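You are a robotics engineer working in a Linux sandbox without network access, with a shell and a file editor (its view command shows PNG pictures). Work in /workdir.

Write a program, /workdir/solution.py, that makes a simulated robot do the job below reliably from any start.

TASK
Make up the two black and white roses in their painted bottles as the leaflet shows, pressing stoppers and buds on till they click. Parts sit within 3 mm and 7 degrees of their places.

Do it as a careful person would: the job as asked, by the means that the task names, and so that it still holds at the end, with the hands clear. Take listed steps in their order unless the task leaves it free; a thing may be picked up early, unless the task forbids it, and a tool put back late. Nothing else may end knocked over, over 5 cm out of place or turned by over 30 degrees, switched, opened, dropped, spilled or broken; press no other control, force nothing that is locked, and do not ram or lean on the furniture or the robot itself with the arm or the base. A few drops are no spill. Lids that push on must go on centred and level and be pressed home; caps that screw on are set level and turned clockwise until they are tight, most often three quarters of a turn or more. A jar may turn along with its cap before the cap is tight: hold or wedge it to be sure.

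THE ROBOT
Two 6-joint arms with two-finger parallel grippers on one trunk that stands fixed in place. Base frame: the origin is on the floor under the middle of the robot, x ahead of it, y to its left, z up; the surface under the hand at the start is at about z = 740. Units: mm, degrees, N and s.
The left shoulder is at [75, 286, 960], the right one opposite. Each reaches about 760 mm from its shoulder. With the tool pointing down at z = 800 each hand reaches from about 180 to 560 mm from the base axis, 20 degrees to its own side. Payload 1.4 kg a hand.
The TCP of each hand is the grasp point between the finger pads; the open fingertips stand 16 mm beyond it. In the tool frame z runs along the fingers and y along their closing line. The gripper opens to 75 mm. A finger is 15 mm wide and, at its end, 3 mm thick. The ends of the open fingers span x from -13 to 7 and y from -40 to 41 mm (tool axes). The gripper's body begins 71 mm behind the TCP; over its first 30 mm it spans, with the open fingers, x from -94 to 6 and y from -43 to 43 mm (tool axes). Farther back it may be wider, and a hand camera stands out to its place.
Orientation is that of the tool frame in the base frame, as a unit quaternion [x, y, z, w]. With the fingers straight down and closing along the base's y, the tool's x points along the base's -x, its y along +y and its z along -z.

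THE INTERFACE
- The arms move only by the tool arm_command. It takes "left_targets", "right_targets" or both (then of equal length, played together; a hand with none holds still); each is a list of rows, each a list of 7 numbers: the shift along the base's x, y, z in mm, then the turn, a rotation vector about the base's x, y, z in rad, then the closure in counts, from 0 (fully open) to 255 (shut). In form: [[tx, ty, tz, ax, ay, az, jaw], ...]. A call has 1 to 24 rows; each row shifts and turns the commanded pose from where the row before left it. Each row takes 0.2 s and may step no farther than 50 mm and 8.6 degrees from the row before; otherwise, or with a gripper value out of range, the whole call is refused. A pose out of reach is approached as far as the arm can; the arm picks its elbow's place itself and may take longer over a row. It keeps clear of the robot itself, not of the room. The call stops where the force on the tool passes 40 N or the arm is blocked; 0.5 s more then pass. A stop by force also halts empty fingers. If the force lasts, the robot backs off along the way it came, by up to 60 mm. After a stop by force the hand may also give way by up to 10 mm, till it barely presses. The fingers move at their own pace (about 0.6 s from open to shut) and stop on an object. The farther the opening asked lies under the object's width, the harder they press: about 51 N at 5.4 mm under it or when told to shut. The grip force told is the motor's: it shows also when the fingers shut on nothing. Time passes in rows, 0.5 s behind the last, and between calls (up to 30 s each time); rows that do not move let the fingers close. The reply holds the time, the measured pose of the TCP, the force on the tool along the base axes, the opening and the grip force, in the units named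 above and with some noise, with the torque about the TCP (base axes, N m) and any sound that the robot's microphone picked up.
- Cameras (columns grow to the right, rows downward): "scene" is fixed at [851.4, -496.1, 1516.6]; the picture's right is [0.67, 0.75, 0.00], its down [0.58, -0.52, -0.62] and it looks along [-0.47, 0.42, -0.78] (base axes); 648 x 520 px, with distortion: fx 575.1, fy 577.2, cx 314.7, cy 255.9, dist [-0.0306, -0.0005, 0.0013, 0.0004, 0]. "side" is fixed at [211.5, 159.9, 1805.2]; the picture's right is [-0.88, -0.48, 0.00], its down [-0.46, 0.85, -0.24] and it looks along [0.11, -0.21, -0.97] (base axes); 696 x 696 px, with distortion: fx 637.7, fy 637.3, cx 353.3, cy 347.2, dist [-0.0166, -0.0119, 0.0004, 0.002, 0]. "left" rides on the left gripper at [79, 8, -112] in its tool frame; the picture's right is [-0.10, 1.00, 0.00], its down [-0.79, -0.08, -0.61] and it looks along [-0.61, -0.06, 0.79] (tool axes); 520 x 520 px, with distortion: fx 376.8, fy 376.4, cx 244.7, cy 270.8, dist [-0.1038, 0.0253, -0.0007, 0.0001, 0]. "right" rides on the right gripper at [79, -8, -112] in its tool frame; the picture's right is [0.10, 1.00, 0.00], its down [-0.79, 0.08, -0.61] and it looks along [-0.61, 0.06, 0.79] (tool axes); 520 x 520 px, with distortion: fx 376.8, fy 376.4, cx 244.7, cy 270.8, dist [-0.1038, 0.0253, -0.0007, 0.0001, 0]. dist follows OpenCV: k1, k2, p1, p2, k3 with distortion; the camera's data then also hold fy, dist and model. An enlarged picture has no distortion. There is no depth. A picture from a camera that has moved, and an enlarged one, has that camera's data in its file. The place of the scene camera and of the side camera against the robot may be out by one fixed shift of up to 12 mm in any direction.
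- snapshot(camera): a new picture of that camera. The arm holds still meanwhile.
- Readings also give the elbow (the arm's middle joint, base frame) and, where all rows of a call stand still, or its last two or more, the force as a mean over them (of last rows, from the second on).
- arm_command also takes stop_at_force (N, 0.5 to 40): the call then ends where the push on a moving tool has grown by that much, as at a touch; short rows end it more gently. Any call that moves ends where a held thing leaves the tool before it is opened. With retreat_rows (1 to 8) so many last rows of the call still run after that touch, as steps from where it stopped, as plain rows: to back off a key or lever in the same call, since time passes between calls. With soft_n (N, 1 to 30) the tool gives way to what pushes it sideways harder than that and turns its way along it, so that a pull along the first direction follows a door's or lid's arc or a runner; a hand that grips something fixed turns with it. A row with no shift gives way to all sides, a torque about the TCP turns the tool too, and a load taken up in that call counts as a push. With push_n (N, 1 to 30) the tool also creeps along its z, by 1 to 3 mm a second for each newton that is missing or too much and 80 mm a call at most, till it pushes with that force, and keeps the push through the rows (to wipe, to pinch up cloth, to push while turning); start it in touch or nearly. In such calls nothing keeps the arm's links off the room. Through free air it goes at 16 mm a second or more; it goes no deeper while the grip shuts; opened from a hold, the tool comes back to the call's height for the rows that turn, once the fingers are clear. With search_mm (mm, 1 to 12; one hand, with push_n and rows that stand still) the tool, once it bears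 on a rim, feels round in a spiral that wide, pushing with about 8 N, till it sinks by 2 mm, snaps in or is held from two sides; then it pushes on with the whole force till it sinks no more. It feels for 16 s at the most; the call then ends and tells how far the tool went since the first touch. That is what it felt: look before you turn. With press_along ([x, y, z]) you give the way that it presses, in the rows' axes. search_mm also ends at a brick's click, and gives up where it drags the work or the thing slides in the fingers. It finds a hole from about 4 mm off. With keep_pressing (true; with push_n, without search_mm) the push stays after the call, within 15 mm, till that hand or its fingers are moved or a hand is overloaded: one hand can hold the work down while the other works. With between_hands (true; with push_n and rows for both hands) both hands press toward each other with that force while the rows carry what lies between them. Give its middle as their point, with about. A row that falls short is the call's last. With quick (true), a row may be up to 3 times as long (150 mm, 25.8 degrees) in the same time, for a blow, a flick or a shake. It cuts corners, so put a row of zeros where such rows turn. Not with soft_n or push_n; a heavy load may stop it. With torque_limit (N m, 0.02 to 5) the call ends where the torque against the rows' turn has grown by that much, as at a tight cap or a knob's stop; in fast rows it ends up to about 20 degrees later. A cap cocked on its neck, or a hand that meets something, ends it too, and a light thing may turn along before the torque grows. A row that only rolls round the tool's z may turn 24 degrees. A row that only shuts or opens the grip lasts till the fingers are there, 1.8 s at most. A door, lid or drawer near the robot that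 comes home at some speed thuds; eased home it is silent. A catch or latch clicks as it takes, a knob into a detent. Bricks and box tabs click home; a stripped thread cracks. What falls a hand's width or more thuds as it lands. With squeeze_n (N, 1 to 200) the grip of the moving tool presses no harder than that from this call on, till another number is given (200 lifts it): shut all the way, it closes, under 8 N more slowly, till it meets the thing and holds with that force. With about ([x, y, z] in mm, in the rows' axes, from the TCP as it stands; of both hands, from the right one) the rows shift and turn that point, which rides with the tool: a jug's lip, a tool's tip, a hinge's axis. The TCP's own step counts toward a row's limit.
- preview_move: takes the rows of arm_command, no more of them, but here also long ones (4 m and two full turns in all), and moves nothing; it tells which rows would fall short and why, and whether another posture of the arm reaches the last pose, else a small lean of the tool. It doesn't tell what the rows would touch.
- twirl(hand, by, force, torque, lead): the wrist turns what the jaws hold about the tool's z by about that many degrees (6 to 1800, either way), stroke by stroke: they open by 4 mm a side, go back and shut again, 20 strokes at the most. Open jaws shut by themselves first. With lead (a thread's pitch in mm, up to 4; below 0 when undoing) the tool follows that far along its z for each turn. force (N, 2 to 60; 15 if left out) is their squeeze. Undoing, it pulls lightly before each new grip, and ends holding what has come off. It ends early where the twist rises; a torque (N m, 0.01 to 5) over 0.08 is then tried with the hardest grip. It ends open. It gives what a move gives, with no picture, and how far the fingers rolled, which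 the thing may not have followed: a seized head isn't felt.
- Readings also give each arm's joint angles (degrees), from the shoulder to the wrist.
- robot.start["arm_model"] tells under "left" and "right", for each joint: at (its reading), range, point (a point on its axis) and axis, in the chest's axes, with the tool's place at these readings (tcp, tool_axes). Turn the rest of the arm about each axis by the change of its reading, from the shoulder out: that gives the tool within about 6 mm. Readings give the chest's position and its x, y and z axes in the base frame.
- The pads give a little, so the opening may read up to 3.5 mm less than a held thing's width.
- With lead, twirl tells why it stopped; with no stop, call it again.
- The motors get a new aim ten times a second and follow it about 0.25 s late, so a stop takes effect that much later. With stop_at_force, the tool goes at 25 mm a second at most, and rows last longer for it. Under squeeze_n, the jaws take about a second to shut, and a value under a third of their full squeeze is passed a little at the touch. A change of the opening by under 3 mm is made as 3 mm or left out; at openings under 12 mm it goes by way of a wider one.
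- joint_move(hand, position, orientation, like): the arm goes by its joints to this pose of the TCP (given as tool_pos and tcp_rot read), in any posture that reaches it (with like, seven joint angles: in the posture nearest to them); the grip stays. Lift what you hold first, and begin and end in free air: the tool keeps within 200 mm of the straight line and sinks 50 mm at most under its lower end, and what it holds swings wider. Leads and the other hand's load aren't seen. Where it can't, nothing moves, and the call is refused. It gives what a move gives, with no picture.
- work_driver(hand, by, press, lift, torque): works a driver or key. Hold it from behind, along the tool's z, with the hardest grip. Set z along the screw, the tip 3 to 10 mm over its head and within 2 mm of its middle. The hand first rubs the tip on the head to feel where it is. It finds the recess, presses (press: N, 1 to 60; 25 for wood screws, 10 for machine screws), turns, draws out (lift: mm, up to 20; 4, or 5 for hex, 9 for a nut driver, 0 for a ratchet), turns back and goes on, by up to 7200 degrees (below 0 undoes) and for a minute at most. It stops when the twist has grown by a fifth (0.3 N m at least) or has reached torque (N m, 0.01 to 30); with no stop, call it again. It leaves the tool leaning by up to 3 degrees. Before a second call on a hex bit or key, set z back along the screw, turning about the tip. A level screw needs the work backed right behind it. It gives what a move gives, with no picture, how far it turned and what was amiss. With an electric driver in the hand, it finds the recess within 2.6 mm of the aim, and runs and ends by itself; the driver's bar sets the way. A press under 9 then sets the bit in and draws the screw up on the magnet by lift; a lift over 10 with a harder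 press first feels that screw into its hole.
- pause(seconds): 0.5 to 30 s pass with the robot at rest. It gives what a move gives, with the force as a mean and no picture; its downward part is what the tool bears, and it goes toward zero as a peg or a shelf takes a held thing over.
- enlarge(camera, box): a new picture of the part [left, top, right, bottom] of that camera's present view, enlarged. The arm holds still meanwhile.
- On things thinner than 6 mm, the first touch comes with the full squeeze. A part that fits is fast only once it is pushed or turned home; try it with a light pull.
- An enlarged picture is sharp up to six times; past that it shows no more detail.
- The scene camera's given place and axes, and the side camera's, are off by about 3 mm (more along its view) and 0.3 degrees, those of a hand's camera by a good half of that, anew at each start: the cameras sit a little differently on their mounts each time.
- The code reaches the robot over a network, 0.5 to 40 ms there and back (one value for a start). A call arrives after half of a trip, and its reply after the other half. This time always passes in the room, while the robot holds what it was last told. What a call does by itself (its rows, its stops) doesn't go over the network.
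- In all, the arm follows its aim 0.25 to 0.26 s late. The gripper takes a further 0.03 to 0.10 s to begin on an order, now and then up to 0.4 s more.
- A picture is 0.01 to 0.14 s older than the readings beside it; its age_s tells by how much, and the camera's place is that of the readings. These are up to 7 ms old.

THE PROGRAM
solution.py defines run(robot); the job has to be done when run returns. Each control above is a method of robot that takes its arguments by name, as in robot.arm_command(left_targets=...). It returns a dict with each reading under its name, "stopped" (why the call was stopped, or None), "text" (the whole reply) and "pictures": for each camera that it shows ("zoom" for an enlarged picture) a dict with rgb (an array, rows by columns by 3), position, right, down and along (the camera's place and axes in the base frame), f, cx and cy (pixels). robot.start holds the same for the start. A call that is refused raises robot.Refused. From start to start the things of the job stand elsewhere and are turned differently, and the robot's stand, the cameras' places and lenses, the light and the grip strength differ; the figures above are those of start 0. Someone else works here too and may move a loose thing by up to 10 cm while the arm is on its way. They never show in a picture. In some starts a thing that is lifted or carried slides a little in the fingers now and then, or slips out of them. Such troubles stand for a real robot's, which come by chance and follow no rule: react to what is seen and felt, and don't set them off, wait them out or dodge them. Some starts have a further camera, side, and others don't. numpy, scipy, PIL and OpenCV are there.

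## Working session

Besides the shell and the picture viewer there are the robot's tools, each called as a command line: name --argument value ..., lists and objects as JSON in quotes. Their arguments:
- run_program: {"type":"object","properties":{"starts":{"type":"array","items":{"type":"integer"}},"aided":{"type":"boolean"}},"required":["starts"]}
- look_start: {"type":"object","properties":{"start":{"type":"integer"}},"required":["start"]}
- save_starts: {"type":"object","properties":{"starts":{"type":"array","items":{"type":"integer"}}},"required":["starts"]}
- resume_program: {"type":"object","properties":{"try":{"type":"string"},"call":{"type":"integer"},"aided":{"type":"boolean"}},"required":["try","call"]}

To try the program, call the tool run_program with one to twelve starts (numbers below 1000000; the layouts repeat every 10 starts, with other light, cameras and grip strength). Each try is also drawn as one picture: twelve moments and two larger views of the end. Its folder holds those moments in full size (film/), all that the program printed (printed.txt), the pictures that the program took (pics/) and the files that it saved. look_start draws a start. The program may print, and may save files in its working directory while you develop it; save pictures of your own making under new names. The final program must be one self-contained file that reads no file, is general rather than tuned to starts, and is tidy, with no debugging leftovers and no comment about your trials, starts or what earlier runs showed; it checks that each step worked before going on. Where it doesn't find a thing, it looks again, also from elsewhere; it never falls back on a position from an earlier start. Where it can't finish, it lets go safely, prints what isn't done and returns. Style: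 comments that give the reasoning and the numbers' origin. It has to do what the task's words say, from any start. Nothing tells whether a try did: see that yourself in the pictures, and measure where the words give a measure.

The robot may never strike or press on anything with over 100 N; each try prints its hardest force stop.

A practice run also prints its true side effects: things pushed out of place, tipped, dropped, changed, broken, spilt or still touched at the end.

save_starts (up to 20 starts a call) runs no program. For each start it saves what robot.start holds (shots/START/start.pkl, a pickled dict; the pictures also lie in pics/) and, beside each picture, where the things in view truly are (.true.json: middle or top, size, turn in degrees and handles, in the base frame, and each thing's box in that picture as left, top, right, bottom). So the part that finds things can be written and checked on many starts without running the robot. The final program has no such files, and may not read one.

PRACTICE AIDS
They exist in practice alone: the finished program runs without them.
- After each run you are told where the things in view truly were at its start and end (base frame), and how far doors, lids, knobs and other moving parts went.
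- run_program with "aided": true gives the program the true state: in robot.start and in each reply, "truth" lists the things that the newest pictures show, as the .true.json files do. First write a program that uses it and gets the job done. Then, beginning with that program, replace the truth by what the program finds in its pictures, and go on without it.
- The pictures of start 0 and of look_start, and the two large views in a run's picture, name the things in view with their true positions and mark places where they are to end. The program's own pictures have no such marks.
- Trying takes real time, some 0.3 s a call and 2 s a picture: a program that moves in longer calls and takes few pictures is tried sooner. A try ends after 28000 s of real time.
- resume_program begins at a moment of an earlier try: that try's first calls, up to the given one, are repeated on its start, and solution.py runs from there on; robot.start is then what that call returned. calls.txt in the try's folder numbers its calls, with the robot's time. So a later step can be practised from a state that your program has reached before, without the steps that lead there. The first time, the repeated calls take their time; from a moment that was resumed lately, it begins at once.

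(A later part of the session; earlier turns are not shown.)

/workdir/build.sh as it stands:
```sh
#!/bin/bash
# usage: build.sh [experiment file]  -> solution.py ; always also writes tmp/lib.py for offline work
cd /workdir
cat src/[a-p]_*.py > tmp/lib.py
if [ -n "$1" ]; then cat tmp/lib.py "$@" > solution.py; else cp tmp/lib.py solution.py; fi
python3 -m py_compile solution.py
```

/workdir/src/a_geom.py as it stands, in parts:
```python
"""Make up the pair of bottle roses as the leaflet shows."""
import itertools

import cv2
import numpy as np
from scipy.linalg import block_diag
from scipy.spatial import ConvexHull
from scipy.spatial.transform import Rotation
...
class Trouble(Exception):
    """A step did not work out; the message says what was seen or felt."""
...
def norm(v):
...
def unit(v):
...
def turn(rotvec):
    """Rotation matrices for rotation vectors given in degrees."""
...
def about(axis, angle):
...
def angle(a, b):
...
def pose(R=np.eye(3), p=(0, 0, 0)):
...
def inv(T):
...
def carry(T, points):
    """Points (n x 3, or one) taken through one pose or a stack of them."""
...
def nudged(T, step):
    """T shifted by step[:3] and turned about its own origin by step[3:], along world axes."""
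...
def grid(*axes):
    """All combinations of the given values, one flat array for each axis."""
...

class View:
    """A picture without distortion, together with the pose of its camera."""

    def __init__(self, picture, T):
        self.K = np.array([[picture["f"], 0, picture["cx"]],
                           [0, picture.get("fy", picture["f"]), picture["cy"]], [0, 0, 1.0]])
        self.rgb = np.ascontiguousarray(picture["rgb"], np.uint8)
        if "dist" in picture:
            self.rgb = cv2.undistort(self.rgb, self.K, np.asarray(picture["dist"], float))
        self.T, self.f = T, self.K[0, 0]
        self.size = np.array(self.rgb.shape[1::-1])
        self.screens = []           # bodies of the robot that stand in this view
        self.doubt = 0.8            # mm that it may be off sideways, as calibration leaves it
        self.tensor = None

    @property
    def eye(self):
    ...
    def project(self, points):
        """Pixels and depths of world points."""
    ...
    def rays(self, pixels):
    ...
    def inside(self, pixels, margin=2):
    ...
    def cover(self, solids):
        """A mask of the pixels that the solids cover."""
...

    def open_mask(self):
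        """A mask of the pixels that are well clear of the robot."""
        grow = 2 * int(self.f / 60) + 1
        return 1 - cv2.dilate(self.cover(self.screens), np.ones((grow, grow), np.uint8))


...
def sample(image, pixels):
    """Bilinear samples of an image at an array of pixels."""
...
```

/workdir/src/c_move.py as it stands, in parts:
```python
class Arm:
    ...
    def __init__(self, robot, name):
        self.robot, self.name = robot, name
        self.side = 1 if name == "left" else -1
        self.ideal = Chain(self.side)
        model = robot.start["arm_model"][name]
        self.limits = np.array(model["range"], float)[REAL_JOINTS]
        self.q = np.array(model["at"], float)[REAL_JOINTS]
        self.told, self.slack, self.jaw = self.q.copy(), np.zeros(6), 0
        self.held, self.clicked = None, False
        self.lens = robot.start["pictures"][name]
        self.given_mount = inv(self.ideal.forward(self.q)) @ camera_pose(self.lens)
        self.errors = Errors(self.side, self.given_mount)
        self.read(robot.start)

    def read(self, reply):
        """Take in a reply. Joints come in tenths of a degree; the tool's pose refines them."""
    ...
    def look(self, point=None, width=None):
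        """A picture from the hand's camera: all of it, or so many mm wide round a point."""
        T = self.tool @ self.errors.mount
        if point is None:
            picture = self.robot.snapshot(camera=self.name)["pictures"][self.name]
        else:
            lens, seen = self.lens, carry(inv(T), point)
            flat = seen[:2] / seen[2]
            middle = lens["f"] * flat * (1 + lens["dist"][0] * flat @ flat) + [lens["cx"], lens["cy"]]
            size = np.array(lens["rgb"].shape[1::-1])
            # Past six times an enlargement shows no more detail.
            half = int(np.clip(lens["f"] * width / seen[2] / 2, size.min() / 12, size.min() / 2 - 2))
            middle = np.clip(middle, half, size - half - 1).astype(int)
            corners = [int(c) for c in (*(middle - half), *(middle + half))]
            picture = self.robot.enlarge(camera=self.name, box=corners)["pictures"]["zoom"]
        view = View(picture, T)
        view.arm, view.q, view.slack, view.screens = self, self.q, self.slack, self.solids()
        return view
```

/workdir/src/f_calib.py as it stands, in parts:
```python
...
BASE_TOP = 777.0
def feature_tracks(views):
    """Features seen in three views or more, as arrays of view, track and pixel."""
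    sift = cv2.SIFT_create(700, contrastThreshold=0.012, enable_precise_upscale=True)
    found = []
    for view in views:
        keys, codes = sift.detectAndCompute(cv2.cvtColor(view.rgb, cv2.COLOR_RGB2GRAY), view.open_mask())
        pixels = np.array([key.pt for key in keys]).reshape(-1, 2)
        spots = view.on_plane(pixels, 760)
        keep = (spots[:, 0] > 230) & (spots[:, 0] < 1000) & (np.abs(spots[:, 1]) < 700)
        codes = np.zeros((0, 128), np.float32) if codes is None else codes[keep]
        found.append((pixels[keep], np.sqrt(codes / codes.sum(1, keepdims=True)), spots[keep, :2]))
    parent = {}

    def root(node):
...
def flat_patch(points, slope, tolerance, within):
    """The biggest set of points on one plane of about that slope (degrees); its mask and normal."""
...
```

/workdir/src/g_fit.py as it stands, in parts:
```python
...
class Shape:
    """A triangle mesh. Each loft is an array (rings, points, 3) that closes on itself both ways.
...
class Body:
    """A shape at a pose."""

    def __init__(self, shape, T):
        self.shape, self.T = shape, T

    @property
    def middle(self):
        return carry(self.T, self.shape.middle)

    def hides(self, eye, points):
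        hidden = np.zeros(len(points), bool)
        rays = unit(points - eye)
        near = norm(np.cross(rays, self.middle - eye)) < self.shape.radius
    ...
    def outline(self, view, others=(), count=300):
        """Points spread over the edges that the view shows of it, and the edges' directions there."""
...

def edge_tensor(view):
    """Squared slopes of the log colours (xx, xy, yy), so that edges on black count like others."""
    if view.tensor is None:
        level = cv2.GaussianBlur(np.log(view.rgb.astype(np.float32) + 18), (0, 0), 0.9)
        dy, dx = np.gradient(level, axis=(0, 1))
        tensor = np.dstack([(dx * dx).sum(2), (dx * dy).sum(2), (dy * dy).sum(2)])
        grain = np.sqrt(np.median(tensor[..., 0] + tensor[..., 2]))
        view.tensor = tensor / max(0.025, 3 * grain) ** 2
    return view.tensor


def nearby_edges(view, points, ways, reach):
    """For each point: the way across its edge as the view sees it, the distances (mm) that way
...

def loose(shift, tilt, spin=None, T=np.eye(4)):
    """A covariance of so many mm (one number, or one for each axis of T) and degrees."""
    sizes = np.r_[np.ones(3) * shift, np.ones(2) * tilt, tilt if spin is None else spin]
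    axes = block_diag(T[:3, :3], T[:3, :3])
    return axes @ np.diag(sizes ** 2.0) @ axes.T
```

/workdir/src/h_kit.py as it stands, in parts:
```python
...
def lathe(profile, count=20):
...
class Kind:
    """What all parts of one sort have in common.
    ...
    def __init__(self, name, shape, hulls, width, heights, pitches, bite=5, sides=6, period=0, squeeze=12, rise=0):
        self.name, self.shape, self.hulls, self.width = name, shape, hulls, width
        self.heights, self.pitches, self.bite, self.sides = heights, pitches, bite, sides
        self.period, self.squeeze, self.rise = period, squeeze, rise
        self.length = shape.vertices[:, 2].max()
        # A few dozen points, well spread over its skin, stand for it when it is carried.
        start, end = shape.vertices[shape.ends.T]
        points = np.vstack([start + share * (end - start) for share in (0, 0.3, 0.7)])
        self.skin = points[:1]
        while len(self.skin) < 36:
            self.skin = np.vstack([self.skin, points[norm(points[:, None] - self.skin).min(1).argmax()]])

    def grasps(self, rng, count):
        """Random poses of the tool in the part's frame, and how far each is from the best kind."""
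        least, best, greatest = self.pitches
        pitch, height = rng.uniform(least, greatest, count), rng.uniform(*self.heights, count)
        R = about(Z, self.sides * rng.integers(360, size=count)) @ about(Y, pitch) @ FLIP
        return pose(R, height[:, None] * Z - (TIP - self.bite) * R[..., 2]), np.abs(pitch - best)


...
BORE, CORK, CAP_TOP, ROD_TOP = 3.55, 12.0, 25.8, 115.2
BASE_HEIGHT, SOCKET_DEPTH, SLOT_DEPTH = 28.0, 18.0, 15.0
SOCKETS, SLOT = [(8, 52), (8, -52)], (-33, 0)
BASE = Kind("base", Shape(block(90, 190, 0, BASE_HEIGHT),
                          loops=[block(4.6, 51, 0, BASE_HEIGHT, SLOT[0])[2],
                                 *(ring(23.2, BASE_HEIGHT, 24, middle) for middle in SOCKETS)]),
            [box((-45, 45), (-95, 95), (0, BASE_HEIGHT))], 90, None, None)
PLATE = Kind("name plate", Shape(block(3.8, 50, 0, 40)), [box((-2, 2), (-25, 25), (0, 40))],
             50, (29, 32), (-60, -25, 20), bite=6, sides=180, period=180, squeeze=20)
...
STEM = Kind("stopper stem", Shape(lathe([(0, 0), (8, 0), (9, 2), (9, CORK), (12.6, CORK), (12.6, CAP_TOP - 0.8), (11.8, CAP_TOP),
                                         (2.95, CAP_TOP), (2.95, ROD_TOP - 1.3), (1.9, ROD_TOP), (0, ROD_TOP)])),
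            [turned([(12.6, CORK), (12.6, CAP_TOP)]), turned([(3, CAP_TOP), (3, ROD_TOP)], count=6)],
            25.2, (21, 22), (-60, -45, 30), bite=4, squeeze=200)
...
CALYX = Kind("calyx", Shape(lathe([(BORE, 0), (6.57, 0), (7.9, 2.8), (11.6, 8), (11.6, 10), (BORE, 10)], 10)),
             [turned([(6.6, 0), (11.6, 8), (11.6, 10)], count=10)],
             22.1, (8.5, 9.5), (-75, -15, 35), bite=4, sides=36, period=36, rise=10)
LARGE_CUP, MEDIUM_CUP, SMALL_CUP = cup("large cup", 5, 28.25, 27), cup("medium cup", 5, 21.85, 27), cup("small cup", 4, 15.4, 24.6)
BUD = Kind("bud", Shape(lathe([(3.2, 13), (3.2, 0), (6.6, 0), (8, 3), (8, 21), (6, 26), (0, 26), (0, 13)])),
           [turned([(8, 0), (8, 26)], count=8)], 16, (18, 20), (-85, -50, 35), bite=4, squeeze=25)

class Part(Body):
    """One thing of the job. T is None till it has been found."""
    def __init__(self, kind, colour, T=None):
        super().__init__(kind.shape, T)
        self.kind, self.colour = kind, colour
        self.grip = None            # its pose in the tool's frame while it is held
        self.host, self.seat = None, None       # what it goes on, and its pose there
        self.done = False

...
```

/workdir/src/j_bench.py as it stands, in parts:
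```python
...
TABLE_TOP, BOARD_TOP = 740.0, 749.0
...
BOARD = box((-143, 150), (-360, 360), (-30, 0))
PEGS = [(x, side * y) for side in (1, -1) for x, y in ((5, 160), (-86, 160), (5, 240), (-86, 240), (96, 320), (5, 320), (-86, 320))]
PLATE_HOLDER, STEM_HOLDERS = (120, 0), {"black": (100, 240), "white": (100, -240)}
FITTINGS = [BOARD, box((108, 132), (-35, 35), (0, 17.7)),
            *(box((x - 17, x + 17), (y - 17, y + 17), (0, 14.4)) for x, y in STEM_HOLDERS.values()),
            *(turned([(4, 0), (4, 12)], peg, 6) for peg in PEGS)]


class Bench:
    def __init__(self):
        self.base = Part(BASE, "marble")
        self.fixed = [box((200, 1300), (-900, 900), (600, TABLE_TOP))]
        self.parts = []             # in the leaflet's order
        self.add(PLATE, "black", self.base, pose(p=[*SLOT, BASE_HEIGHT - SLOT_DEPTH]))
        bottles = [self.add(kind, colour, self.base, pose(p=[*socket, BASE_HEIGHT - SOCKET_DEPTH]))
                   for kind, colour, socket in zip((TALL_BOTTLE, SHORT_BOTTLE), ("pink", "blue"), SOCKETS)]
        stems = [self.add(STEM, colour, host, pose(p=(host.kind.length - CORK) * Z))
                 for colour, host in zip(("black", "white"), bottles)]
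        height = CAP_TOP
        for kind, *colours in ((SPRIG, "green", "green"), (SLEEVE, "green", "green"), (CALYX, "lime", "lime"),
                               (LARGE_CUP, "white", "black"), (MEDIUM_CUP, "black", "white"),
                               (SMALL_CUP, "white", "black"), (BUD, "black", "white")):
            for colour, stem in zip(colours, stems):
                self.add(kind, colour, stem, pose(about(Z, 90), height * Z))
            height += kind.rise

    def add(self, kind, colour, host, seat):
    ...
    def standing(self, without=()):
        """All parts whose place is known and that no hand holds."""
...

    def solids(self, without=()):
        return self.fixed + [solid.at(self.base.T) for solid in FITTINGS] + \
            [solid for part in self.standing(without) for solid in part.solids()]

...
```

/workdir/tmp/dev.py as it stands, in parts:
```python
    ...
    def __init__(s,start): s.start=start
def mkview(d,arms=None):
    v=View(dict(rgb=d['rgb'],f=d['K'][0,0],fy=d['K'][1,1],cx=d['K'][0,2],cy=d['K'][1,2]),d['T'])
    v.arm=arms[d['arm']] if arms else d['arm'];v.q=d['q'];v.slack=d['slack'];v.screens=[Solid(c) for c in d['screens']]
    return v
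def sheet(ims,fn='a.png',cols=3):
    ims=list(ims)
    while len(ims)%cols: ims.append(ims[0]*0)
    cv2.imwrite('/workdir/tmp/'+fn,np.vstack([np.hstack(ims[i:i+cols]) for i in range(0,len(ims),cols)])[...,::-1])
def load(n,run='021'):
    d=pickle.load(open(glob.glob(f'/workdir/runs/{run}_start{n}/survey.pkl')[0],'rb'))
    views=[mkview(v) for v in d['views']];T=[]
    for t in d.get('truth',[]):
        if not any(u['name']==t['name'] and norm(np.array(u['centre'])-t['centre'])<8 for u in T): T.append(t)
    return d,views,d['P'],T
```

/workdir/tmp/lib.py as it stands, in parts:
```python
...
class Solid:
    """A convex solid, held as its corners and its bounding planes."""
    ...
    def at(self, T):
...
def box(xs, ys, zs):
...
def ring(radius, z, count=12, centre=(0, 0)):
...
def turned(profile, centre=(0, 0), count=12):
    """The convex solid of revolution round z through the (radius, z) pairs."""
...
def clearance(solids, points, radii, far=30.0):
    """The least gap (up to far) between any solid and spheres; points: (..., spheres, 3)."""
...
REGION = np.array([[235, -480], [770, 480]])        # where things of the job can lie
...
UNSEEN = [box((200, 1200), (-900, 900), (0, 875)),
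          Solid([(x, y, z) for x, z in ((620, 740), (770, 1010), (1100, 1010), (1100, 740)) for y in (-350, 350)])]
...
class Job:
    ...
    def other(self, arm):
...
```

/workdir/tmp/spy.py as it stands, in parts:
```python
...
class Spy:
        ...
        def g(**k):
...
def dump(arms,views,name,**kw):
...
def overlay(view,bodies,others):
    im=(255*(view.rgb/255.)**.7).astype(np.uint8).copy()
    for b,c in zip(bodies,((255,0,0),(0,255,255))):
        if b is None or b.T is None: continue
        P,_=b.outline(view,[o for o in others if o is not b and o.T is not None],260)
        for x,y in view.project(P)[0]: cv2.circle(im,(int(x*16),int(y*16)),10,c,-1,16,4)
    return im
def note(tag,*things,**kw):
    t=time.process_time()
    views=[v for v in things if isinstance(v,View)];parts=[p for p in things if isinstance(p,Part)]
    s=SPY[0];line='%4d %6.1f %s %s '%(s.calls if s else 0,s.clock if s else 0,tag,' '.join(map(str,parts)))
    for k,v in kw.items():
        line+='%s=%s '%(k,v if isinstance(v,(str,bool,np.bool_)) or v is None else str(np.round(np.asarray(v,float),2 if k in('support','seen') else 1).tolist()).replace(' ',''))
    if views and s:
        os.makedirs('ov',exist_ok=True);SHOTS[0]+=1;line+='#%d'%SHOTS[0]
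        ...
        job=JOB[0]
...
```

View /workdir/tmp/a.png

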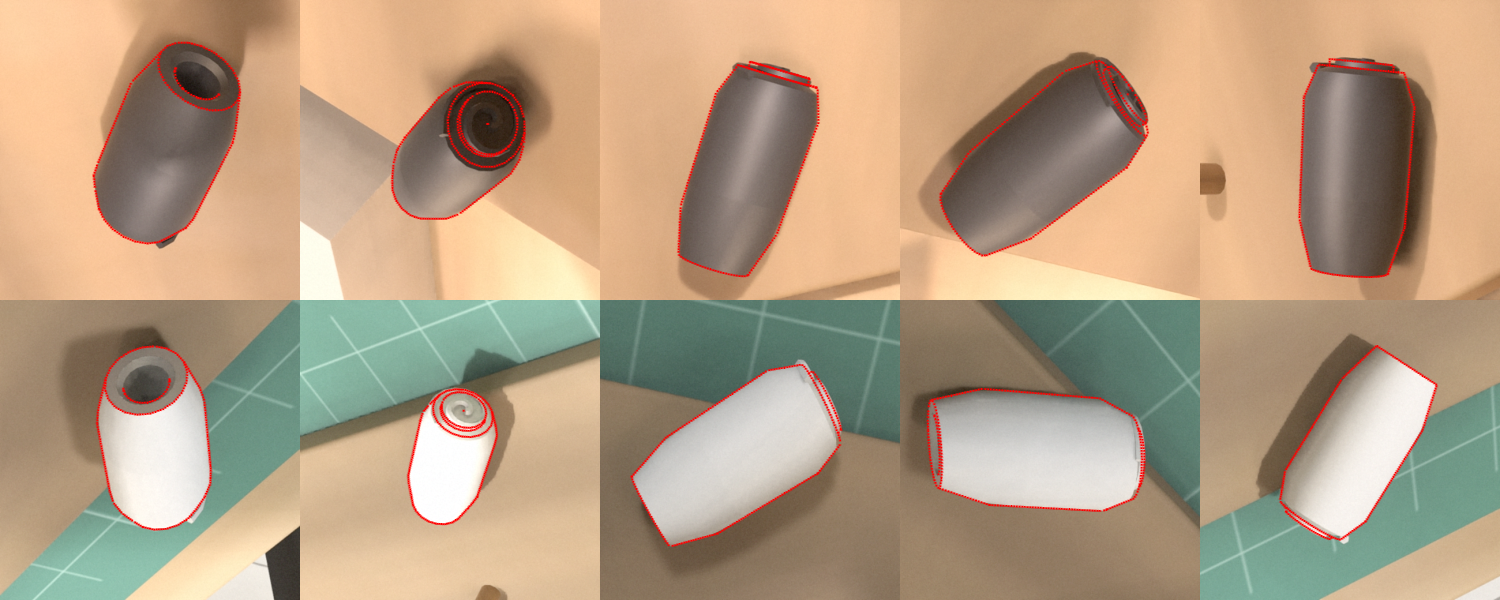

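```bash
cd /workdir && python3 - <<'E'
import re
def sub(fn,a,b):
    s=open(fn).read();assert a in s,(fn,a);open(fn,'w').write(s.replace(a,b,1))
sub('src/a_geom.py','import itertools\n','import itertools\nfrom functools import cached_property\n')
sub('src/a_geom.py','from scipy.linalg import block_diag\n','from scipy import ndimage\nfrom scipy.linalg import block_diag\n')
sub('src/a_geom.py','''class View:
    """A picture without distortion, together with the pose of its camera."""

    def __init__(self, picture, T):
''','''# Hues as log(red / green) and log(blue / green), measured in balanced pictures. Light and shade
# hardly change them. Black and white are both grey, and differ in brightness.
HUES = [("grey", 0.0, 0.0), ("grey", 0.05, -0.06), ("pink", 0.23, 0.14), ("blue", -0.18, 0.08),
        ("green", -0.38, -0.42), ("green", -0.28, -0.5), ("green", -0.23, -0.27), ("green", -0.18, -0.55),
        ("yellow", 0.04, -0.36), ("wood", 0.2, -0.27), ("wood", 0.3, -0.42), ("wood", 0.13, -0.22),
        ("mat", -0.41, -0.14), ("mat", -0.2, -0.09)]
GRIPPER_GREY = np.array([58.7, 57.0, 55.0])         # its colour when the marble is a neutral 210


class View:
    """A picture without distortion, together with the pose of its camera."""

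    def __init__(self, picture, T, arm):
''')
sub('src/a_geom.py','''        self.screens = []           # bodies of the robot that stand in this view
        self.doubt = 0.8            # mm that it may be off sideways, as calibration leaves it
        self.tensor = None
''','''        self.arm, self.q, self.slack = arm, arm.q, arm.slack
        self.screens = arm.solids()     # bodies of the robot that stand in this view
        self.doubt = 0.8                # mm that it may be off sideways, as calibration leaves it
''')
sub('src/a_geom.py','''    def open_mask(self):
        """A mask of the pixels that are well clear of the robot."""
        grow = 2 * int(self.f / 60) + 1
        return 1 - cv2.dilate(self.cover(self.screens), np.ones((grow, grow), np.uint8))
''','''    @cached_property
    def clear(self):
        """A mask of the pixels that are well clear of the robot."""
        grow = 2 * int(self.f / 60) + 1
        return 1 - cv2.dilate(self.cover(self.screens), np.ones((grow, grow), np.uint8))

    @cached_property
    def shades(self):
        """For each pixel the nearest of the HUES, and its brightness."""
        rgb = cv2.GaussianBlur(self.rgb.astype(np.float32), (0, 0), 0.8) * self.arm.balance.astype(np.float32)
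        red, green, blue = cv2.split(np.log(rgb + 8))
        hue = np.argmin([(red - green - a) ** 2 + (blue - green - b) ** 2 for _, a, b in HUES], 0)
        light = rgb.max(2)
        # Black takes on the tint of the wood beside it, but no shadow makes the wood that dark.
        return np.where((light < 42) & (red > green), 0, hue).astype(np.uint8), light.astype(np.uint8)

    def mask(self, colour, leeway=0):
        """The pixels of that colour. Leeway lets black and white overlap, for unusual exposures."""
        hue, light = self.shades
        if colour in ("black", "white"):
            return self.mask("grey") & (light < 80 + leeway if colour == "black" else light >= 80 - leeway)
        return np.array([name == colour for name, _, _ in HUES])[hue]

    @cached_property
    def slopes(self):
        """Squared slopes of the log colours (xx, xy, yy), so that edges on black count like others."""
        level = cv2.GaussianBlur(np.log(self.rgb.astype(np.float32) + 18), (0, 0), 0.9)
        dy, dx = np.gradient(level, axis=(0, 1))
        slopes = np.dstack([(dx * dx).sum(2), (dx * dy).sum(2), (dy * dy).sum(2)])
        grain = np.sqrt(np.median(slopes[..., 0] + slopes[..., 2]))
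        return slopes / np.float32(max(0.025, 3 * grain) ** 2)
''')
sub('src/c_move.py','''        view = View(picture, T)
        view.arm, view.q, view.slack, view.screens = self, self.q, self.slack, self.solids()
        return view
''','''        return View(picture, T, self)
''')
sub('src/c_move.py','''        self.held, self.clicked = None, False
''','''        self.held, self.clicked = None, False
        self.balance = np.ones(3)       # gains that take the colour cast out of its camera's pictures
''')
sub('src/f_calib.py','view.open_mask()','view.clear')
open('src/f_calib.py','a').write('''

def balance_colours(arms, views):
    """Each hand's camera always sees its own grey gripper, which serves as a grey card."""
    for arm in arms:
        greys = [view.rgb[cv2.erode(view.cover(view.screens), np.ones((15, 15), np.uint8)) > 0].mean(0)
                 for view in views if view.arm is arm]
        arm.balance = GRIPPER_GREY / np.median(greys, 0)
''')
s=open('src/g_fit.py').read()
a=s.index('def edge_tensor');b=s.index('def loose')
s=s[:a]+'''def nearby_edges(view, points, ways, reach, colour):
    """For each point: the way across its edge as the view sees it, the distances (mm) that way to
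    the few best edges in the picture, their strengths (0 to 1), and the size of a pixel. An edge
    that has the colour on neither side is probably part of the background, and counts less."""
    pixels, depth = view.project(points)
    across = unit(np.cross(ways, points - view.eye))
    normals = view.project(points + 0.1 * across)[0] - pixels
    tangents = unit(view.project(points + 0.1 * ways)[0] - pixels)
    normals -= (normals * tangents).sum(1)[:, None] * tangents
    pixel, normals = 0.1 / norm(normals), unit(normals)
    span = int(np.clip(reach / np.median(pixel), 5, 90))
    spots = pixels[:, None] + np.arange(-span, span + 1)[:, None] * normals[:, None]
    xx, xy, yy = np.moveaxis(sample(view.slopes, spots), -1, 0) * view.inside(spots)
    nx, ny = normals.T[..., None].astype(np.float32)
    power = np.maximum(nx * nx * xx + 2 * nx * ny * xy + ny * ny * yy, 0)
    before, here, after = (np.sqrt(power[:, cut]) for cut in (slice(-2), slice(1, -1), slice(2, None)))
    peak = (here > before) & (here >= after) & (here > 0.6) & (power > 0.8 * (xx + yy))[:, 1:-1]
    where = np.arange(1 - span, span) + (after - before) / np.maximum(4 * here - 2 * before - 2 * after, 1e-6)
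    strength = np.where(peak, here ** 2 / (1 + here ** 2), 0)
    if colour:
        mask, aside = view.mask(colour, 35).astype(np.float32), ((1.7 + 0.3 / pixel)[:, None] * normals)[:, None]
        strength *= 0.25 + 0.75 * np.maximum(sample(mask, spots + aside), sample(mask, spots - aside))[:, 1:-1]
    best = np.argsort(-strength * (1 - 0.3 * np.abs(np.linspace(-1, 1, 2 * span - 1))), 1)[:, :5]
    return (across, np.take_along_axis(where, best, 1).clip(-span, span) * pixel[:, None],
            np.take_along_axis(strength, best, 1), pixel)


def fit(bodies, views, spreads, others=(), reach=4.0, starts=20, rounds=3):
    """Move the bodies till their edges lie on those in the views.

    spreads: for each body, how far off it may be (6 x 6 covariance of a nudge about its middle).
    Each view may also be off sideways by its own doubt; the bodies share that, so they are found
    more exactly against each other than against the room. Leaves on each body its support (the
    share of its outline that met an edge, less the share that would by chance), and for each view
    that share (supports) and how much of the outline was in it (seen).
    """
    rng = np.random.default_rng(0)
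    pairs = list(itertools.product(range(len(bodies)), range(len(views))))
    # The unknowns: a nudge for each body, a slip for each view, and a depth for each pair of them.
    slips = 6 * len(bodies)
    depths = slips + 2 * len(views)
    spread = block_diag(*spreads, *[view.doubt ** 2 * np.eye(2) for view in views], np.eye(len(pairs)))
    moved = np.zeros(len(spread))
    for body in bodies:
        body.support, body.supports, body.seen = 0.0, np.zeros(len(views)), np.zeros(len(views))
    for count in range(rounds):
        rows = []
        for n, (b, v) in enumerate(pairs):
            body, view = bodies[b], views[v]
            points, ways = body.outline(view, [*others, *(other for other in bodies if other is not body)])
            if len(points) < 8:
                continue
            # Apparent size says little of distance: 0.1 mm in the model is 3% of the stem's radius.
            sight = points.mean(0) - view.eye
            girth = np.sqrt(np.linalg.eigvalsh(np.cov(np.cross(points, unit(sight)).T))[1])
            spread[depths + n, depths + n] = 1 + (0.12 * norm(sight) / max(girth, 3)) ** 2
            axes, own = np.c_[view.T[:3, :2], unit(sight)], [slips + 2 * v, slips + 2 * v + 1, depths + n]
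            across, where, strength, pixel = nearby_edges(view, points + axes @ moved[own], ways, reach, body.tint)
            note("slip", body, view, axes @ moved[own])
            A = np.zeros((len(points), len(spread)))
            A[:, 6 * b:6 * b + 6] = np.c_[across, np.radians(np.cross(points - body.middle, across))]
            A[:, own] = across @ axes
            fine = np.hypot(0.55 * pixel, 0.1 + 0.002 * body.shape.radius)
            rows.append((A, where, strength, fine, np.full(len(A), n), np.maximum(reach, 5 * pixel)))
        if not rows:
            return
        A, where, strength, fine, pair, span = map(np.concatenate, zip(*rows))
        firm, squares = np.linalg.inv(spread), (A[:, :, None] * A[:, None]).reshape(len(A), -1)
        # Several starts, scattered as far as the search reaches, each narrowing from its own width.
        x = rng.multivariate_normal(0 * moved, spread, starts if count == 0 else 4)
        x *= np.minimum(1, 0.5 * reach / np.maximum((x @ A.T).std(1), 1e-6))[:, None]
        x[:2] = 0
        wide = np.r_[0.05, 0.5, rng.uniform(0.1, 0.4, len(x) - 2)][:, None] * reach
        for step in range(14):
            width = np.maximum(fine, wide * 0.75 ** step * (step < 12))
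            off = where - (x @ A.T)[..., None]
            like = strength * np.exp(-0.5 * (off / width[..., None]) ** 2)
            total = like.sum(2)
            # Neighbouring points err alike, so some eight of them count as one measurement.
            weight = 1 / (0.15 + total) / width ** 2 / 8
            H = ((weight * total) @ squares).reshape(len(x), len(moved), -1) + firm
            pull = (weight * (like * off).sum(2)) @ A - (x + moved) @ firm
            x += np.linalg.solve(H, pull[..., None])[..., 0]
        best = np.argmax(np.log1p(total / 0.3).sum(1) / 8 - 0.5 * (((x + moved) @ firm) * (x + moved)).sum(1))
        moved += x[best]
        met = (strength * (np.abs(off[best]) < 2 * fine[:, None])).max(1) - np.minimum(strength.sum(1) * fine / span, 0.5)
        met, seen = (np.bincount(pair, weights, len(pairs)).reshape(len(bodies), -1) for weights in (met, None))
        for b, body in enumerate(bodies):
            step = x[best, 6 * b:6 * b + 6]
            body.T = nudged(body.T, np.r_[step[:3] + (np.eye(3) - turn(step[3:])) @ (body.middle - body.T[:3, 3]), step[3:]])
            body.support, body.supports = met[b].sum() / max(seen[b].sum(), 40), met[b] / np.maximum(seen[b], 20)
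            body.seen = seen[b] / 300
        reach = max(0.6 * reach, 2.0)


'''+s[b:]
s=s.replace('''    """A shape at a pose."""

    def __init__(self, shape, T):
        self.shape, self.T = shape, T
''','''    """A shape at a pose. tint is the colour of its surface, if it has only one."""

    def __init__(self, shape, T, tint=None):
        self.shape, self.T, self.tint = shape, T, tint
''')
open('src/g_fit.py','w').write(s)
sub('src/h_kit.py','''BUD = Kind("bud", Shape(lathe([(3.2, 13), (3.2, 0), (6.6, 0), (8, 3), (8, 21), (6, 26), (0, 26), (0, 13)])),
           [turned([(8, 0), (8, 26)], count=8)], 16, (18, 20), (-85, -50, 35), bite=4, squeeze=25)''',
'''BUD = Kind("bud", Shape(lathe([(3.5, 13), (3.5, 0.9), (4.4, 0), (6.2, 0), (8.4, 7.6), (8.55, 26), (6.6, 30.8), (5, 30.8),
                               (5, 31.8), (0, 31.8), (0, 13)])),
           [turned([(6.2, 0), (8.5, 7.6), (8.5, 26), (6, 31.8)], count=8)], 17, (21, 24), (-85, -40, 35), bite=4, squeeze=15)''')
sub('src/h_kit.py','super().__init__(kind.shape, T)','super().__init__(kind.shape, T, None if kind in (BASE, STEM) else colour)')
sub('src/h_kit.py','28.0, 18.0, 15.0','28.0, 16.0, 15.0')
sub('src/j_bench.py','(CALYX, "lime", "lime")','(CALYX, "green", "green")')
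E
cat > src/k_find.py <<'E'


# --------------------------------------------------------------------------------------
# Finding things. Every view votes with its colours on what fills each small cell of space;
# the outlines of a blob of cells tell which part it may be and how it lies; edges decide.
# --------------------------------------------------------------------------------------

CELL = 4.0
COLOURS = ("black", "white", "green", "pink", "blue", "yellow")
FOUND = 0.33        # the support that tells a part from chance edges, which reach about 0.2
LEAFLET_SLOPE, LEAFLET_WIDTH, LEAFLET_TOP = 60, 420, 1010


def views_of(views, point, radius, count):
    """The nearest views that have a ball round the point free of the robot, from differing sides."""
    ball = point + radius * np.vstack([np.eye(3), -np.eye(3)])
    shown = {}
    for view in views:
        pixels, depth = view.project(ball)
        shown[view] = (view.inside(pixels) & (depth > 50) & (sample(view.clear, pixels) > 0)).mean()
    costs = {view: norm(view.eye - point) / share ** 2 for view, share in shown.items() if share > 0.6}
    chosen = []
    while costs and len(chosen) < count:
        chosen.append(min(costs, key=costs.get))
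        costs = {view: cost * (1 + np.exp(-angle(view.eye - point, chosen[-1].eye - point) / 15))
                 for view, cost in costs.items() if view is not chosen[-1]}
    return chosen


def find_base(base, views, points):
    """Lay its outline over the features at the height of its top, then fit it either way round."""
    points = points[np.abs(points[:, 2] - BASE_TOP) < 1.5]
    x, y, yaw = grid(np.arange(300, 560, 6), np.arange(-150, 150, 6), np.arange(-40, 41, 5))
    poses = pose(about(Z, yaw), np.c_[x, y, np.full(len(x), BOARD_TOP)])
    counts = (np.abs(carry(inv(poses), points)[..., :2]) < [45, 95]).all(2).sum(1)
    best = counts >= counts.max() - 1
    middle = np.array([x[best].mean(), y[best].mean(), BOARD_TOP])
    tries = [Body(BASE.shape, pose(about(Z, yaw[best].mean() + half), middle)) for half in (0, 180)]
    for body in tries:
        fit([body], views_of(views, body.middle, 45, 7), [loose([10, 10, 1], 0.2, 4)], reach=14, starts=60, rounds=5)
    body = max(tries, key=lambda body: body.support)
    note("base", at=body.T[:3, 3], support=[body.support for body in tries])
    if body.support < FOUND:
        raise Trouble("the marble base is not in sight")
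    base.T = body.T


def find_leaflet(points):
    """A wedge that holds the leaflet's stand, from the features printed on it."""
    points = points[(points[:, 0] > 560) & (np.abs(points[:, 1]) < 450) & (points[:, 2] > TABLE_TOP + 3)]
    on, normal = flat_patch(points, LEAFLET_SLOPE, 1.5, 8) if len(points) > 12 else (None, None)
    if normal is None:
        return UNSEEN[1]
    middle, along = points[on].mean(0), unit(np.cross(Z, normal))
    up = np.cross(normal, along)
    low, high = np.sort((points[on] - middle) @ along)[[0, -1]]
    ends = min(low - 8, high + 8 - LEAFLET_WIDTH), max(high + 8, low - 8 + LEAFLET_WIDTH)
    foot, top = ((z - middle[2]) / up[2] * up for z in (TABLE_TOP, LEAFLET_TOP))
    note("leaflet", n=on.sum(), foot=middle + foot, span=[low, high], normal=normal * 100)
    return Solid([middle + end * along + corner for end in ends for corner in (foot, top, top - (top - foot)[2] * Z)])


def blobs(views, known):
    """The colour and the cells of each lump on the bench. known: colours and solids of things
    that are accounted for; where a view shows their colour in their place, it casts no vote."""
    axes = [np.arange(*ends, CELL) for ends in (*REGION.T, (TABLE_TOP + 4, TABLE_TOP + 54))]
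    cells = np.stack(grid(*axes), 1).astype(np.float32)
    kinds = len(COLOURS)
    votes = np.zeros((len(cells), 2 * kinds + 2), np.uint8)      # for each colour, void for each, other, unseen
    for view in views:
        code = np.full(view.clear.shape, 2 * kinds, np.uint8)
        for n, colour in enumerate(COLOURS):
            explained = view.cover([solid for own, solid in known if own == colour])
            code[view.mask(colour)] = n + kinds * cv2.dilate(explained, np.ones((5, 5), np.uint8))[view.mask(colour)]
        code[view.clear == 0] = 2 * kinds + 1
        pixels, depth = view.project(cells)
        shown = np.flatnonzero(view.inside(pixels) & (depth > 50) & (depth < 750))
        column, row = pixels[shown].round().astype(int).T
        votes[shown, code[row, column]] += 1
    total, out = votes[:, :-1].sum(1), []
    for n, colour in enumerate(COLOURS):
        filled = np.flatnonzero((votes[:, n] >= 3) & (votes[:, n] > 0.62 * (total - votes[:, n + kinds])))
        filled = filled[clearance([solid for _, solid in known], cells[filled, None], 0.0, 5.0) > 2]
        block = np.zeros([len(axis) for axis in axes], bool)
        block.flat[filled] = True
        labels = ndimage.label(block, np.ones((3, 3, 3)))[0].ravel()[filled]
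        out += [(colour, cells[filled[labels == k]].astype(float)) for k in np.flatnonzero(np.bincount(labels) >= 6)]
    return out


def touching_planes(views, colour, cells, reach):
    """Planes through the cameras that touch the blob's outline in their pictures, as outward
    normals and offsets from the origin."""
    middle, planes = cells.mean(0), []
    ways = ring(1, 0, 12)[:, :2]
    for view in views_of(views, middle, 12, 8):
        pixels, depth = view.project(cells)
        core = np.zeros(view.clear.shape, np.uint8)
        cv2.fillConvexPoly(core, cv2.convexHull(pixels.round().astype(np.int32)), 1)
        near = cv2.distanceTransform(1 - core, cv2.DIST_L2, 3) < reach * view.f / depth.mean()
        mask = cv2.morphologyEx((view.mask(colour) & near).astype(np.uint8) * view.clear, cv2.MORPH_OPEN, np.ones((3, 3)))
        labels = cv2.connectedComponents(mask)[1]
        shown = np.argwhere(np.isin(labels, labels[(core & mask) > 0]))[:, ::-1]
        if len(shown) < 12:
            continue
        tips = shown[(shown @ ways.T).argmax(0)]
        normals = unit(np.cross(view.rays(tips + ways @ [[0, 1], [-1, 0]] + 0.5 * ways), view.rays(tips + 0.5 * ways)))
        # Where the robot or the picture's border cuts the outline off, it is not the thing's own.
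        whole = view.inside(tips + 2 * ways) & (sample(view.clear, tips + 2 * ways) > 0)
        planes.append(np.c_[normals, normals @ view.eye][whole])
    return np.vstack(planes + [np.zeros((0, 4))])


def poses_between(kind, planes, middle, rng, count=3):
    """A few differing poses in which a part touches the planes best, each with its misfit."""
    normals, offsets = planes[:, :3], planes[:, 3] - planes[:, :3] @ middle
    rim = kind.rim - kind.shape.middle

    def misfits(R):
        gaps = offsets - ((normals @ R).astype(np.float32) @ rim.T.astype(np.float32)).max(2)
        shift = np.zeros((len(R), 3))
        for width in (20, 5, 2.5, 1.5):
            weight = 1 / (1 + ((gaps - shift @ normals.T) / width) ** 2)
            H = (weight @ (normals[:, :, None] * normals[:, None]).reshape(-1, 9)).reshape(-1, 3, 3) + 1e-3 * np.eye(3)
            shift = np.linalg.solve(H, ((weight * gaps) @ normals)[..., None])[..., 0]
        return np.log1p(((gaps - shift @ normals.T) / 1.5) ** 2).mean(1), shift

    R = np.concatenate([about(Z, np.arange(0, 360, 6)), Rotation.random(700, random_state=0).as_matrix()])
    costs, out = misfits(R)[0], []
    for _ in range(count):
        best = R[costs.argmin()]
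        costs[kind.apart(R, best) < 35] = np.inf
        for width in (10, 4):
            tries = turn(rng.normal(size=(60, 3)) * width * (np.arange(60) > 0)[:, None]) @ best
            cost, shift = misfits(tries)
            best = tries[cost.argmin()]
        out.append((cost.min(), pose(best, middle + shift[cost.argmin()] - best @ kind.shape.middle)))
    return out


def fit_part(part, views, others, shift=2.0, tilt=6.0):
    """Fit one part from about its pose. Petals and facets are tried at several turns."""
    period = part.kind.period if part.kind.period < 180 else 0
    tries = [Body(part.shape, part.T @ pose(about(Z, spin)), part.tint) for spin in np.arange(0, period or 1, 20)]
    for body in tries:
        fit([body], views, [loose(shift, tilt, 10, body.T)], others, reach=2 * shift + 1, starts=12)
    best = max(tries, key=lambda body: body.support)
    part.T, part.support, part.supports, part.seen = best.T, best.support, best.supports, best.seen


def find_parts(bench, views, wanted):
    """Look for the wanted parts in the views; those not found are left without a pose."""
    rng = np.random.default_rng(0)
    for part in wanted:
        part.T = None
    for part in wanted:
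        if (part.kind, part.colour) in HOLDERS:
            part.T = bench.base.T @ pose(p=HOLDERS[part.kind, part.colour])
            fit_part(part, views_of(views, part.middle, 20, 6), bench.screens([part]), 1.5, 1.5)
            note("in holder", part, support=part.support)
            part.T = part.T if part.support > FOUND else None
    known = [("white", bench.leaflet)] + [(part.colour, solid) for part in bench.standing() for solid in part.solids()]
    lumps, guesses = blobs(views, known), []
    for n, (colour, cells) in enumerate(lumps):
        kinds = {part.kind for part in wanted if part.T is None and part.colour == colour}
        if not kinds or np.ptp(cells, axis=0).max() > 170:
            continue
        planes = touching_planes(views, colour, cells, 85 if colour in ("pink", "blue") else 14)
        if len(planes) < 18:
            continue
        options = sorted(((cost, kind, T) for kind in kinds for cost, T in poses_between(kind, planes, cells.mean(0), rng)),
                         key=lambda option: option[0])
        for cost, kind, T in options[:4]:
            if cost < min(options[0][0] + 0.35, 1.9):
                guess = Part(kind, colour, T)
                fit_part(guess, views_of(views, guess.middle, 0.7 * kind.shape.radius, 6), bench.screens())
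                guesses.append((guess.support - 0.1 * cost, n, guess))
        note("lump", colour=colour, at=cells.mean(0), cells=len(cells), best=str([(o[1].name, round(o[0], 2)) for o in options[:2]]), fits=str([(g.kind.name, round(g.support, 2)) for _, k, g in guesses if k == n]))
    taken = set()
    for _, n, guess in sorted(guesses, key=lambda guess: -guess[0]):
        free = [part for part in wanted if part.T is None and (part.kind, part.colour) == (guess.kind, guess.colour)]
        if free and n not in taken and guess.support > FOUND:
            free[0].T, free[0].support = guess.T, guess.support
            taken.add(n)
    # Of two like parts, the one that lies farther left goes on the left rose.
    for one, two in itertools.combinations([part for part in wanted if part.T is not None], 2):
        if str(one) == str(two) and one.middle[1] < two.middle[1]:
            one.T, two.T = two.T, one.T
    return [cells for n, (_, cells) in enumerate(lumps) if n not in taken]
E
python3 - <<'E'
def sub(fn,a,b):
    s=open(fn).read();assert a in s,(fn,a);open(fn,'w').write(s.replace(a,b,1))
sub('/workdir/src/h_kit.py','''    def grasps(self''','''    def apart(self, R, other):
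        """By how many degrees orientations differ, as far as that shows in the outline."""
        tilt = angle(R[..., 2], other[:, 2])
        return np.maximum(tilt, 90 - np.abs(angle(R[..., 0], other[:, 0]) - 90)) if self.period == 180 else tilt

    def grasps(self''')
sub('/workdir/src/h_kit.py','''        # A few dozen points''','''        self.rim = shape.vertices[ConvexHull(shape.vertices).vertices]
        # A few dozen points''')
sub('/workdir/src/j_bench.py','''PLATE_HOLDER, STEM_HOLDERS = (120, 0), {"black": (100, 240), "white": (100, -240)}
FITTINGS = [BOARD, box((108, 132), (-35, 35), (0, 17.7)),
            *(box((x - 17, x + 17), (y - 17, y + 17), (0, 14.4)) for x, y in STEM_HOLDERS.values()),
            *(turned([(4, 0), (4, 12)], peg, 6) for peg in PEGS)]
''','''HOLDERS = {(PLATE, "black"): (120, 0, 3), (STEM, "black"): (100, 240, 3), (STEM, "white"): (100, -240, 3)}
BLOCKS = [box((108, 132), (-35, 35), (0, 17.7)), *(box((83, 117), (y - 17, y + 17), (0, 14.4)) for y in (240, -240))]
FITTINGS = [BOARD, *BLOCKS, *(turned([(4, 0), (4, 12)], peg, 6) for peg in PEGS)]
''')
sub('/workdir/src/j_bench.py','Part(BASE, "marble")','Part(BASE, "white")')
sub('/workdir/src/j_bench.py','''    def solids(self, without''','''    def screens(self, without=()):
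        """What may hide a part from a camera."""
        return self.standing(without) + [block.at(self.base.T) for block in BLOCKS]

    def solids(self, without''')
s=open('/workdir/tmp/spy.py').read()
s=s.replace("def note(tag,*things,**kw):\n","SLIPS={}\ndef note(tag,*things,**kw):\n    if tag=='slip':\n        things[1].__dict__.setdefault('slips',{})[id(things[0].shape)]=things[2];return\n")
s=s.replace("for x,y in view.project(P)[0]:","for x,y in view.project(P+getattr(view,'slips',{}).get(id(b.shape),0))[0]:")
open('/workdir/tmp/spy.py','w').write(s)
s=open('/workdir/tmp/dev.py').read()
a=s.index('def mkview');b=s.index('def sheet')
s=s[:a]+'''class FA:
    def __init__(s,name): s.name=name;s.q=s.slack=None;s.balance=np.ones(3)
    def solids(s): return []
def mkview(d,arms):
    v=View(dict(rgb=d['rgb'],f=d['K'][0,0],fy=d['K'][1,1],cx=d['K'][0,2],cy=d['K'][1,2]),d['T'],arms[d['arm']])
    v.q=d['q'];v.slack=d['slack'];v.screens=[Solid(c) for c in d['screens']]
    return v
'''+s[b:]
s=s.replace("views=[mkview(v) for v in d['views']];T=[]","arms={n:FA(n) for n in('left','right')};views=[mkview(v,arms) for v in d['views']];T=[];balance_colours(arms.values(),views)")
open('/workdir/tmp/dev.py','w').write(s)
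E
./build.sh tmp/spy.py; cat > tmp/tf.py <<'E'
from dev import *
verbose=len(sys.argv)==2
if not verbose:
    _n=note
    def note(tag,*a,**k):
        if tag in('slip','leaflet'): _n(tag,*a,**k)
NM={'bottle':'bud bottle','leaf sprig':'leaf sprig','sleeve':'stem sleeve','calyx':'calyx','large cup':'large petal cup','medium cup':'medium petal cup','small cup':'small petal cup','name plate':'name plate','stopper stem':'stopper stem','bud':'rose bud'}
for n in sys.argv[1:]:
    d,V,P,T=load(n);t=time.time()
    for v in V: v.doubt=.4
    b=Bench();find_base(b.base,V,P);b.leaflet=find_leaflet(P);rest=find_parts(b,V,b.parts)
    pl=[t for t in T if t['name']=='name plate'][0]['centre'];W=pose(p=[pl[0]-120,pl[1],749])@inv(b.base.T)
    out=[]
    for p in b.parts:
        if p.T is None: out.append('MISSING '+str(p));continue
        c=carry(W,p.middle);m=[t for t in T if t['name']==NM[p.kind.name] and norm(c-t['centre'])<25];tilt=angle(p.T[:3,2],Z)
        if m and norm(c-m[0]['centre'])<3 and abs(tilt-m[0]['tilt'])<6 and p.support>.45: continue
        if p.kind is STEM and p.support>.45: continue
        out.append('%s s%.2f tilt%d '%(p,p.support,tilt)+('err%s truetilt%d'%((c-m[0]['centre']).round(1),m[0]['tilt']) if m else 'at%s'%c.round()))
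    print(n,'%.0fs'%(time.time()-t),'base',b.base.T[:3,3]-[pl[0]-120,pl[1],749],'rest',len(rest),'|','; '.join(out))
    pickle.dump([p.T for p in [b.base]+b.parts],open(f'found{n}.pkl','wb'))
E
cd tmp && python3 tf.py 30 | cut -c1-230
```

```text
   0    0.0 base  at=[418.9,1.1,748.9] support=[0.7,0.45] 
   0    0.0 leaflet  n=130.0 foot=[636.8,28.2,740.0] span=[-177.8,216.2] normal=[-86.5,0.8,50.1] 
   0    0.0 in holder black name plate support=0.58 
   0    0.0 in holder black stopper stem support=0.7 
   0    0.0 in holder white stopper stem support=0.51 
   0    0.0 lump  colour=black at=[262.4,52.7,755.1] cells=245.0 best=[('small cup', np.float64(0.46)), ('small cup', np.float64(0.55))] fits=[('small cup', np.float64(0.6)), ('small cup', np.float64(0.21)), ('small cup', np.float
   0    0.0 lump  colour=black at=[295.5,106.6,770.2] cells=802.0 best=[('medium cup', np.float64(0.37)), ('medium cup', np.float64(0.59))] fits=[('medium cup', np.float64(0.5)), ('medium cup', np.float64(0.24)), ('medium cup', np
   0    0.0 lump  colour=black at=[323.0,175.6,756.8] cells=148.0 best=[('bud', np.float64(0.26)), ('bud', np.float64(0.27))] fits=[('bud', np.float64(0.58)), ('bud', np.float64(0.6)), ('bud', np.float64(0.59))] 
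   0    0.0 lump  colour=black at=[369.4,339.4,768.0] cells=1509.0 best=[('large cup', np.float64(0.27)), ('large cup', np.float64(0.7))] fits=[('large cup', np.float64(0.59))] 
   0    0.0 lump  colour=white at=[380.6,-177.1,756.7] cells=116.0 best=[('bud', np.float64(0.35)), ('bud', np.float64(0.35))] fits=[('bud', np.float64(0.46)), ('bud', np.float64(0.51)), ('bud', np.float64(0.46))] 
   0    0.0 lump  colour=white at=[414.6,-332.1,767.6] cells=1869.0 best=[('large cup', np.float64(0.58)), ('large cup', np.float64(0.72))] fits=[('large cup', np.float64(0.54)), ('large cup', np.float64(0.34)), ('large cup', np.f
   0    0.0 lump  colour=white at=[483.2,-167.9,770.6] cells=811.0 best=[('medium cup', np.float64(0.5)), ('medium cup', np.float64(0.64))] fits=[('medium cup', np.float64(0.5)), ('medium cup', np.float64(0.48)), ('medium cup', np
   0    0.0 lump  colour=white at=[568.4,425.2,767.6] cells=11765.0 best=[('large cup', np.float64(5.41)), ('large cup', np.float64(5.43))] fits=[] 
   0    0.0 lump  colour=white at=[623.8,-319.4,758.7] cells=316.0 best=[('small cup', np.float64(0.87)), ('small cup', np.float64(0.93))] fits=[('small cup', np.float64(0.41)), ('small cup', np.float64(0.42)), ('small cup', np.fl
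   0    0.0 lump  colour=white at=[611.0,-250.4,779.9] cells=169.0 best=[('bud', np.float64(1.34)), ('bud', np.float64(1.35))] fits=[('bud', np.float64(0.19)), ('bud', np.float64(0.12)), ('bud', np.float64(0.22)), ('small cup', np
   0    0.0 lump  colour=white at=[603.5,127.2,789.0] cells=16.0 best=[('bud', np.float64(1.12)), ('bud', np.float64(1.13))] fits=[('bud', np.float64(0.13)), ('bud', np.float64(0.15)), ('bud', np.float64(0.12)), ('small cup', np.f
   0    0.0 lump  colour=white at=[642.6,-467.2,784.0] cells=63.0 best=[('bud', np.float64(1.02)), ('bud', np.float64(1.05))] fits=[('bud', np.float64(0.11)), ('bud', np.float64(0.09)), ('bud', np.float64(0.09))] 
   0    0.0 lump  colour=white at=[751.5,441.8,785.2] cells=712.0 best=[('large cup', np.float64(3.29)), ('large cup', np.float64(3.33))] fits=[] 
   0    0.0 lump  colour=white at=[766.2,326.4,791.2] cells=10.0 best=[('medium cup', np.float64(1.06)), ('medium cup', np.float64(1.11))] fits=[('medium cup', np.float64(0.1)), ('medium cup', np.float64(0.15)), ('medium cup', np.
   0    0.0 lump  colour=green at=[290.5,-276.7,762.8] cells=356.0 best=[('leaf sprig', np.float64(0.38)), ('leaf sprig', np.float64(0.47))] fits=[('leaf sprig', np.float64(0.52)), ('leaf sprig', np.float64(0.52)), ('leaf sprig', 
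   0    0.0 lump  colour=green at=[260.2,241.7,758.6] cells=54.0 best=[('sleeve', np.float64(0.81)), ('sleeve', np.float64(0.81))] fits=[('sleeve', np.float64(0.52)), ('sleeve', np.float64(0.52)), ('sleeve', np.float64(0.52)), ('c
   0    0.0 lump  colour=green at=[287.4,-124.5,759.7] cells=137.0 best=[('calyx', np.float64(0.16)), ('calyx', np.float64(0.2))] fits=[('calyx', np.float64(0.68)), ('calyx', np.float64(0.68)), ('calyx', np.float64(0.4))] 
   0    0.0 lump  colour=green at=[405.7,154.9,758.1] cells=102.0 best=[('calyx', np.float64(0.12)), ('calyx', np.float64(0.16))] fits=[('calyx', np.float64(0.71)), ('calyx', np.float64(0.43)), ('calyx', np.float64(0.43))] 
   0    0.0 lump  colour=green at=[561.7,189.9,763.8] cells=307.0 best=[('leaf sprig', np.float64(0.93)), ('leaf sprig', np.float64(1.15))] fits=[('leaf sprig', np.float64(0.53)), ('leaf sprig', np.float64(0.54))] 
   0    0.0 lump  colour=green at=[604.5,-121.0,755.5] cells=67.0 best=[('sleeve', np.float64(0.34)), ('sleeve', np.float64(0.34))] fits=[('sleeve', np.float64(0.57)), ('sleeve', np.float64(0.57)), ('sleeve', np.float64(0.57))] 
   0    0.0 lump  colour=pink at=[611.8,114.5,771.2] cells=1825.0 best=[('bottle', np.float64(0.55)), ('bottle', np.float64(0.79))] fits=[('bottle', np.float64(0.55)), ('bottle', np.float64(0.54))] 
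   0    0.0 lump  colour=pink at=[652.0,61.1,783.1] cells=39.0 best=[('bottle', np.float64(4.19)), ('bottle', np.float64(4.46))] fits=[] 
   0    0.0 lump  colour=blue at=[631.0,-250.1,767.3] cells=1230.0 best=[('bottle', np.float64(1.01)), ('bottle', np.float64(1.04))] fits=[('bottle', np.float64(0.36)), ('bottle', np.float64(0.37))] 
   0    0.0 lump  colour=blue at=[650.5,34.0,776.5] cells=16.0 best=[('bottle', np.float64(4.19)), ('bottle', np.float64(4.2))] fits=[] 
30 20s base [-6.1   6.07 -0.13] rest 10 | blue bottle s0.37 tilt0 err[-0.1 -0.4 -0. ] truetilt0; green sleeve s0.57 tilt179 err[0.2 0.6 1.8] truetilt0; green sleeve s0.52 tilt179 err[-0.   0.  -0.5] truetilt0; white small cup s0.4
```

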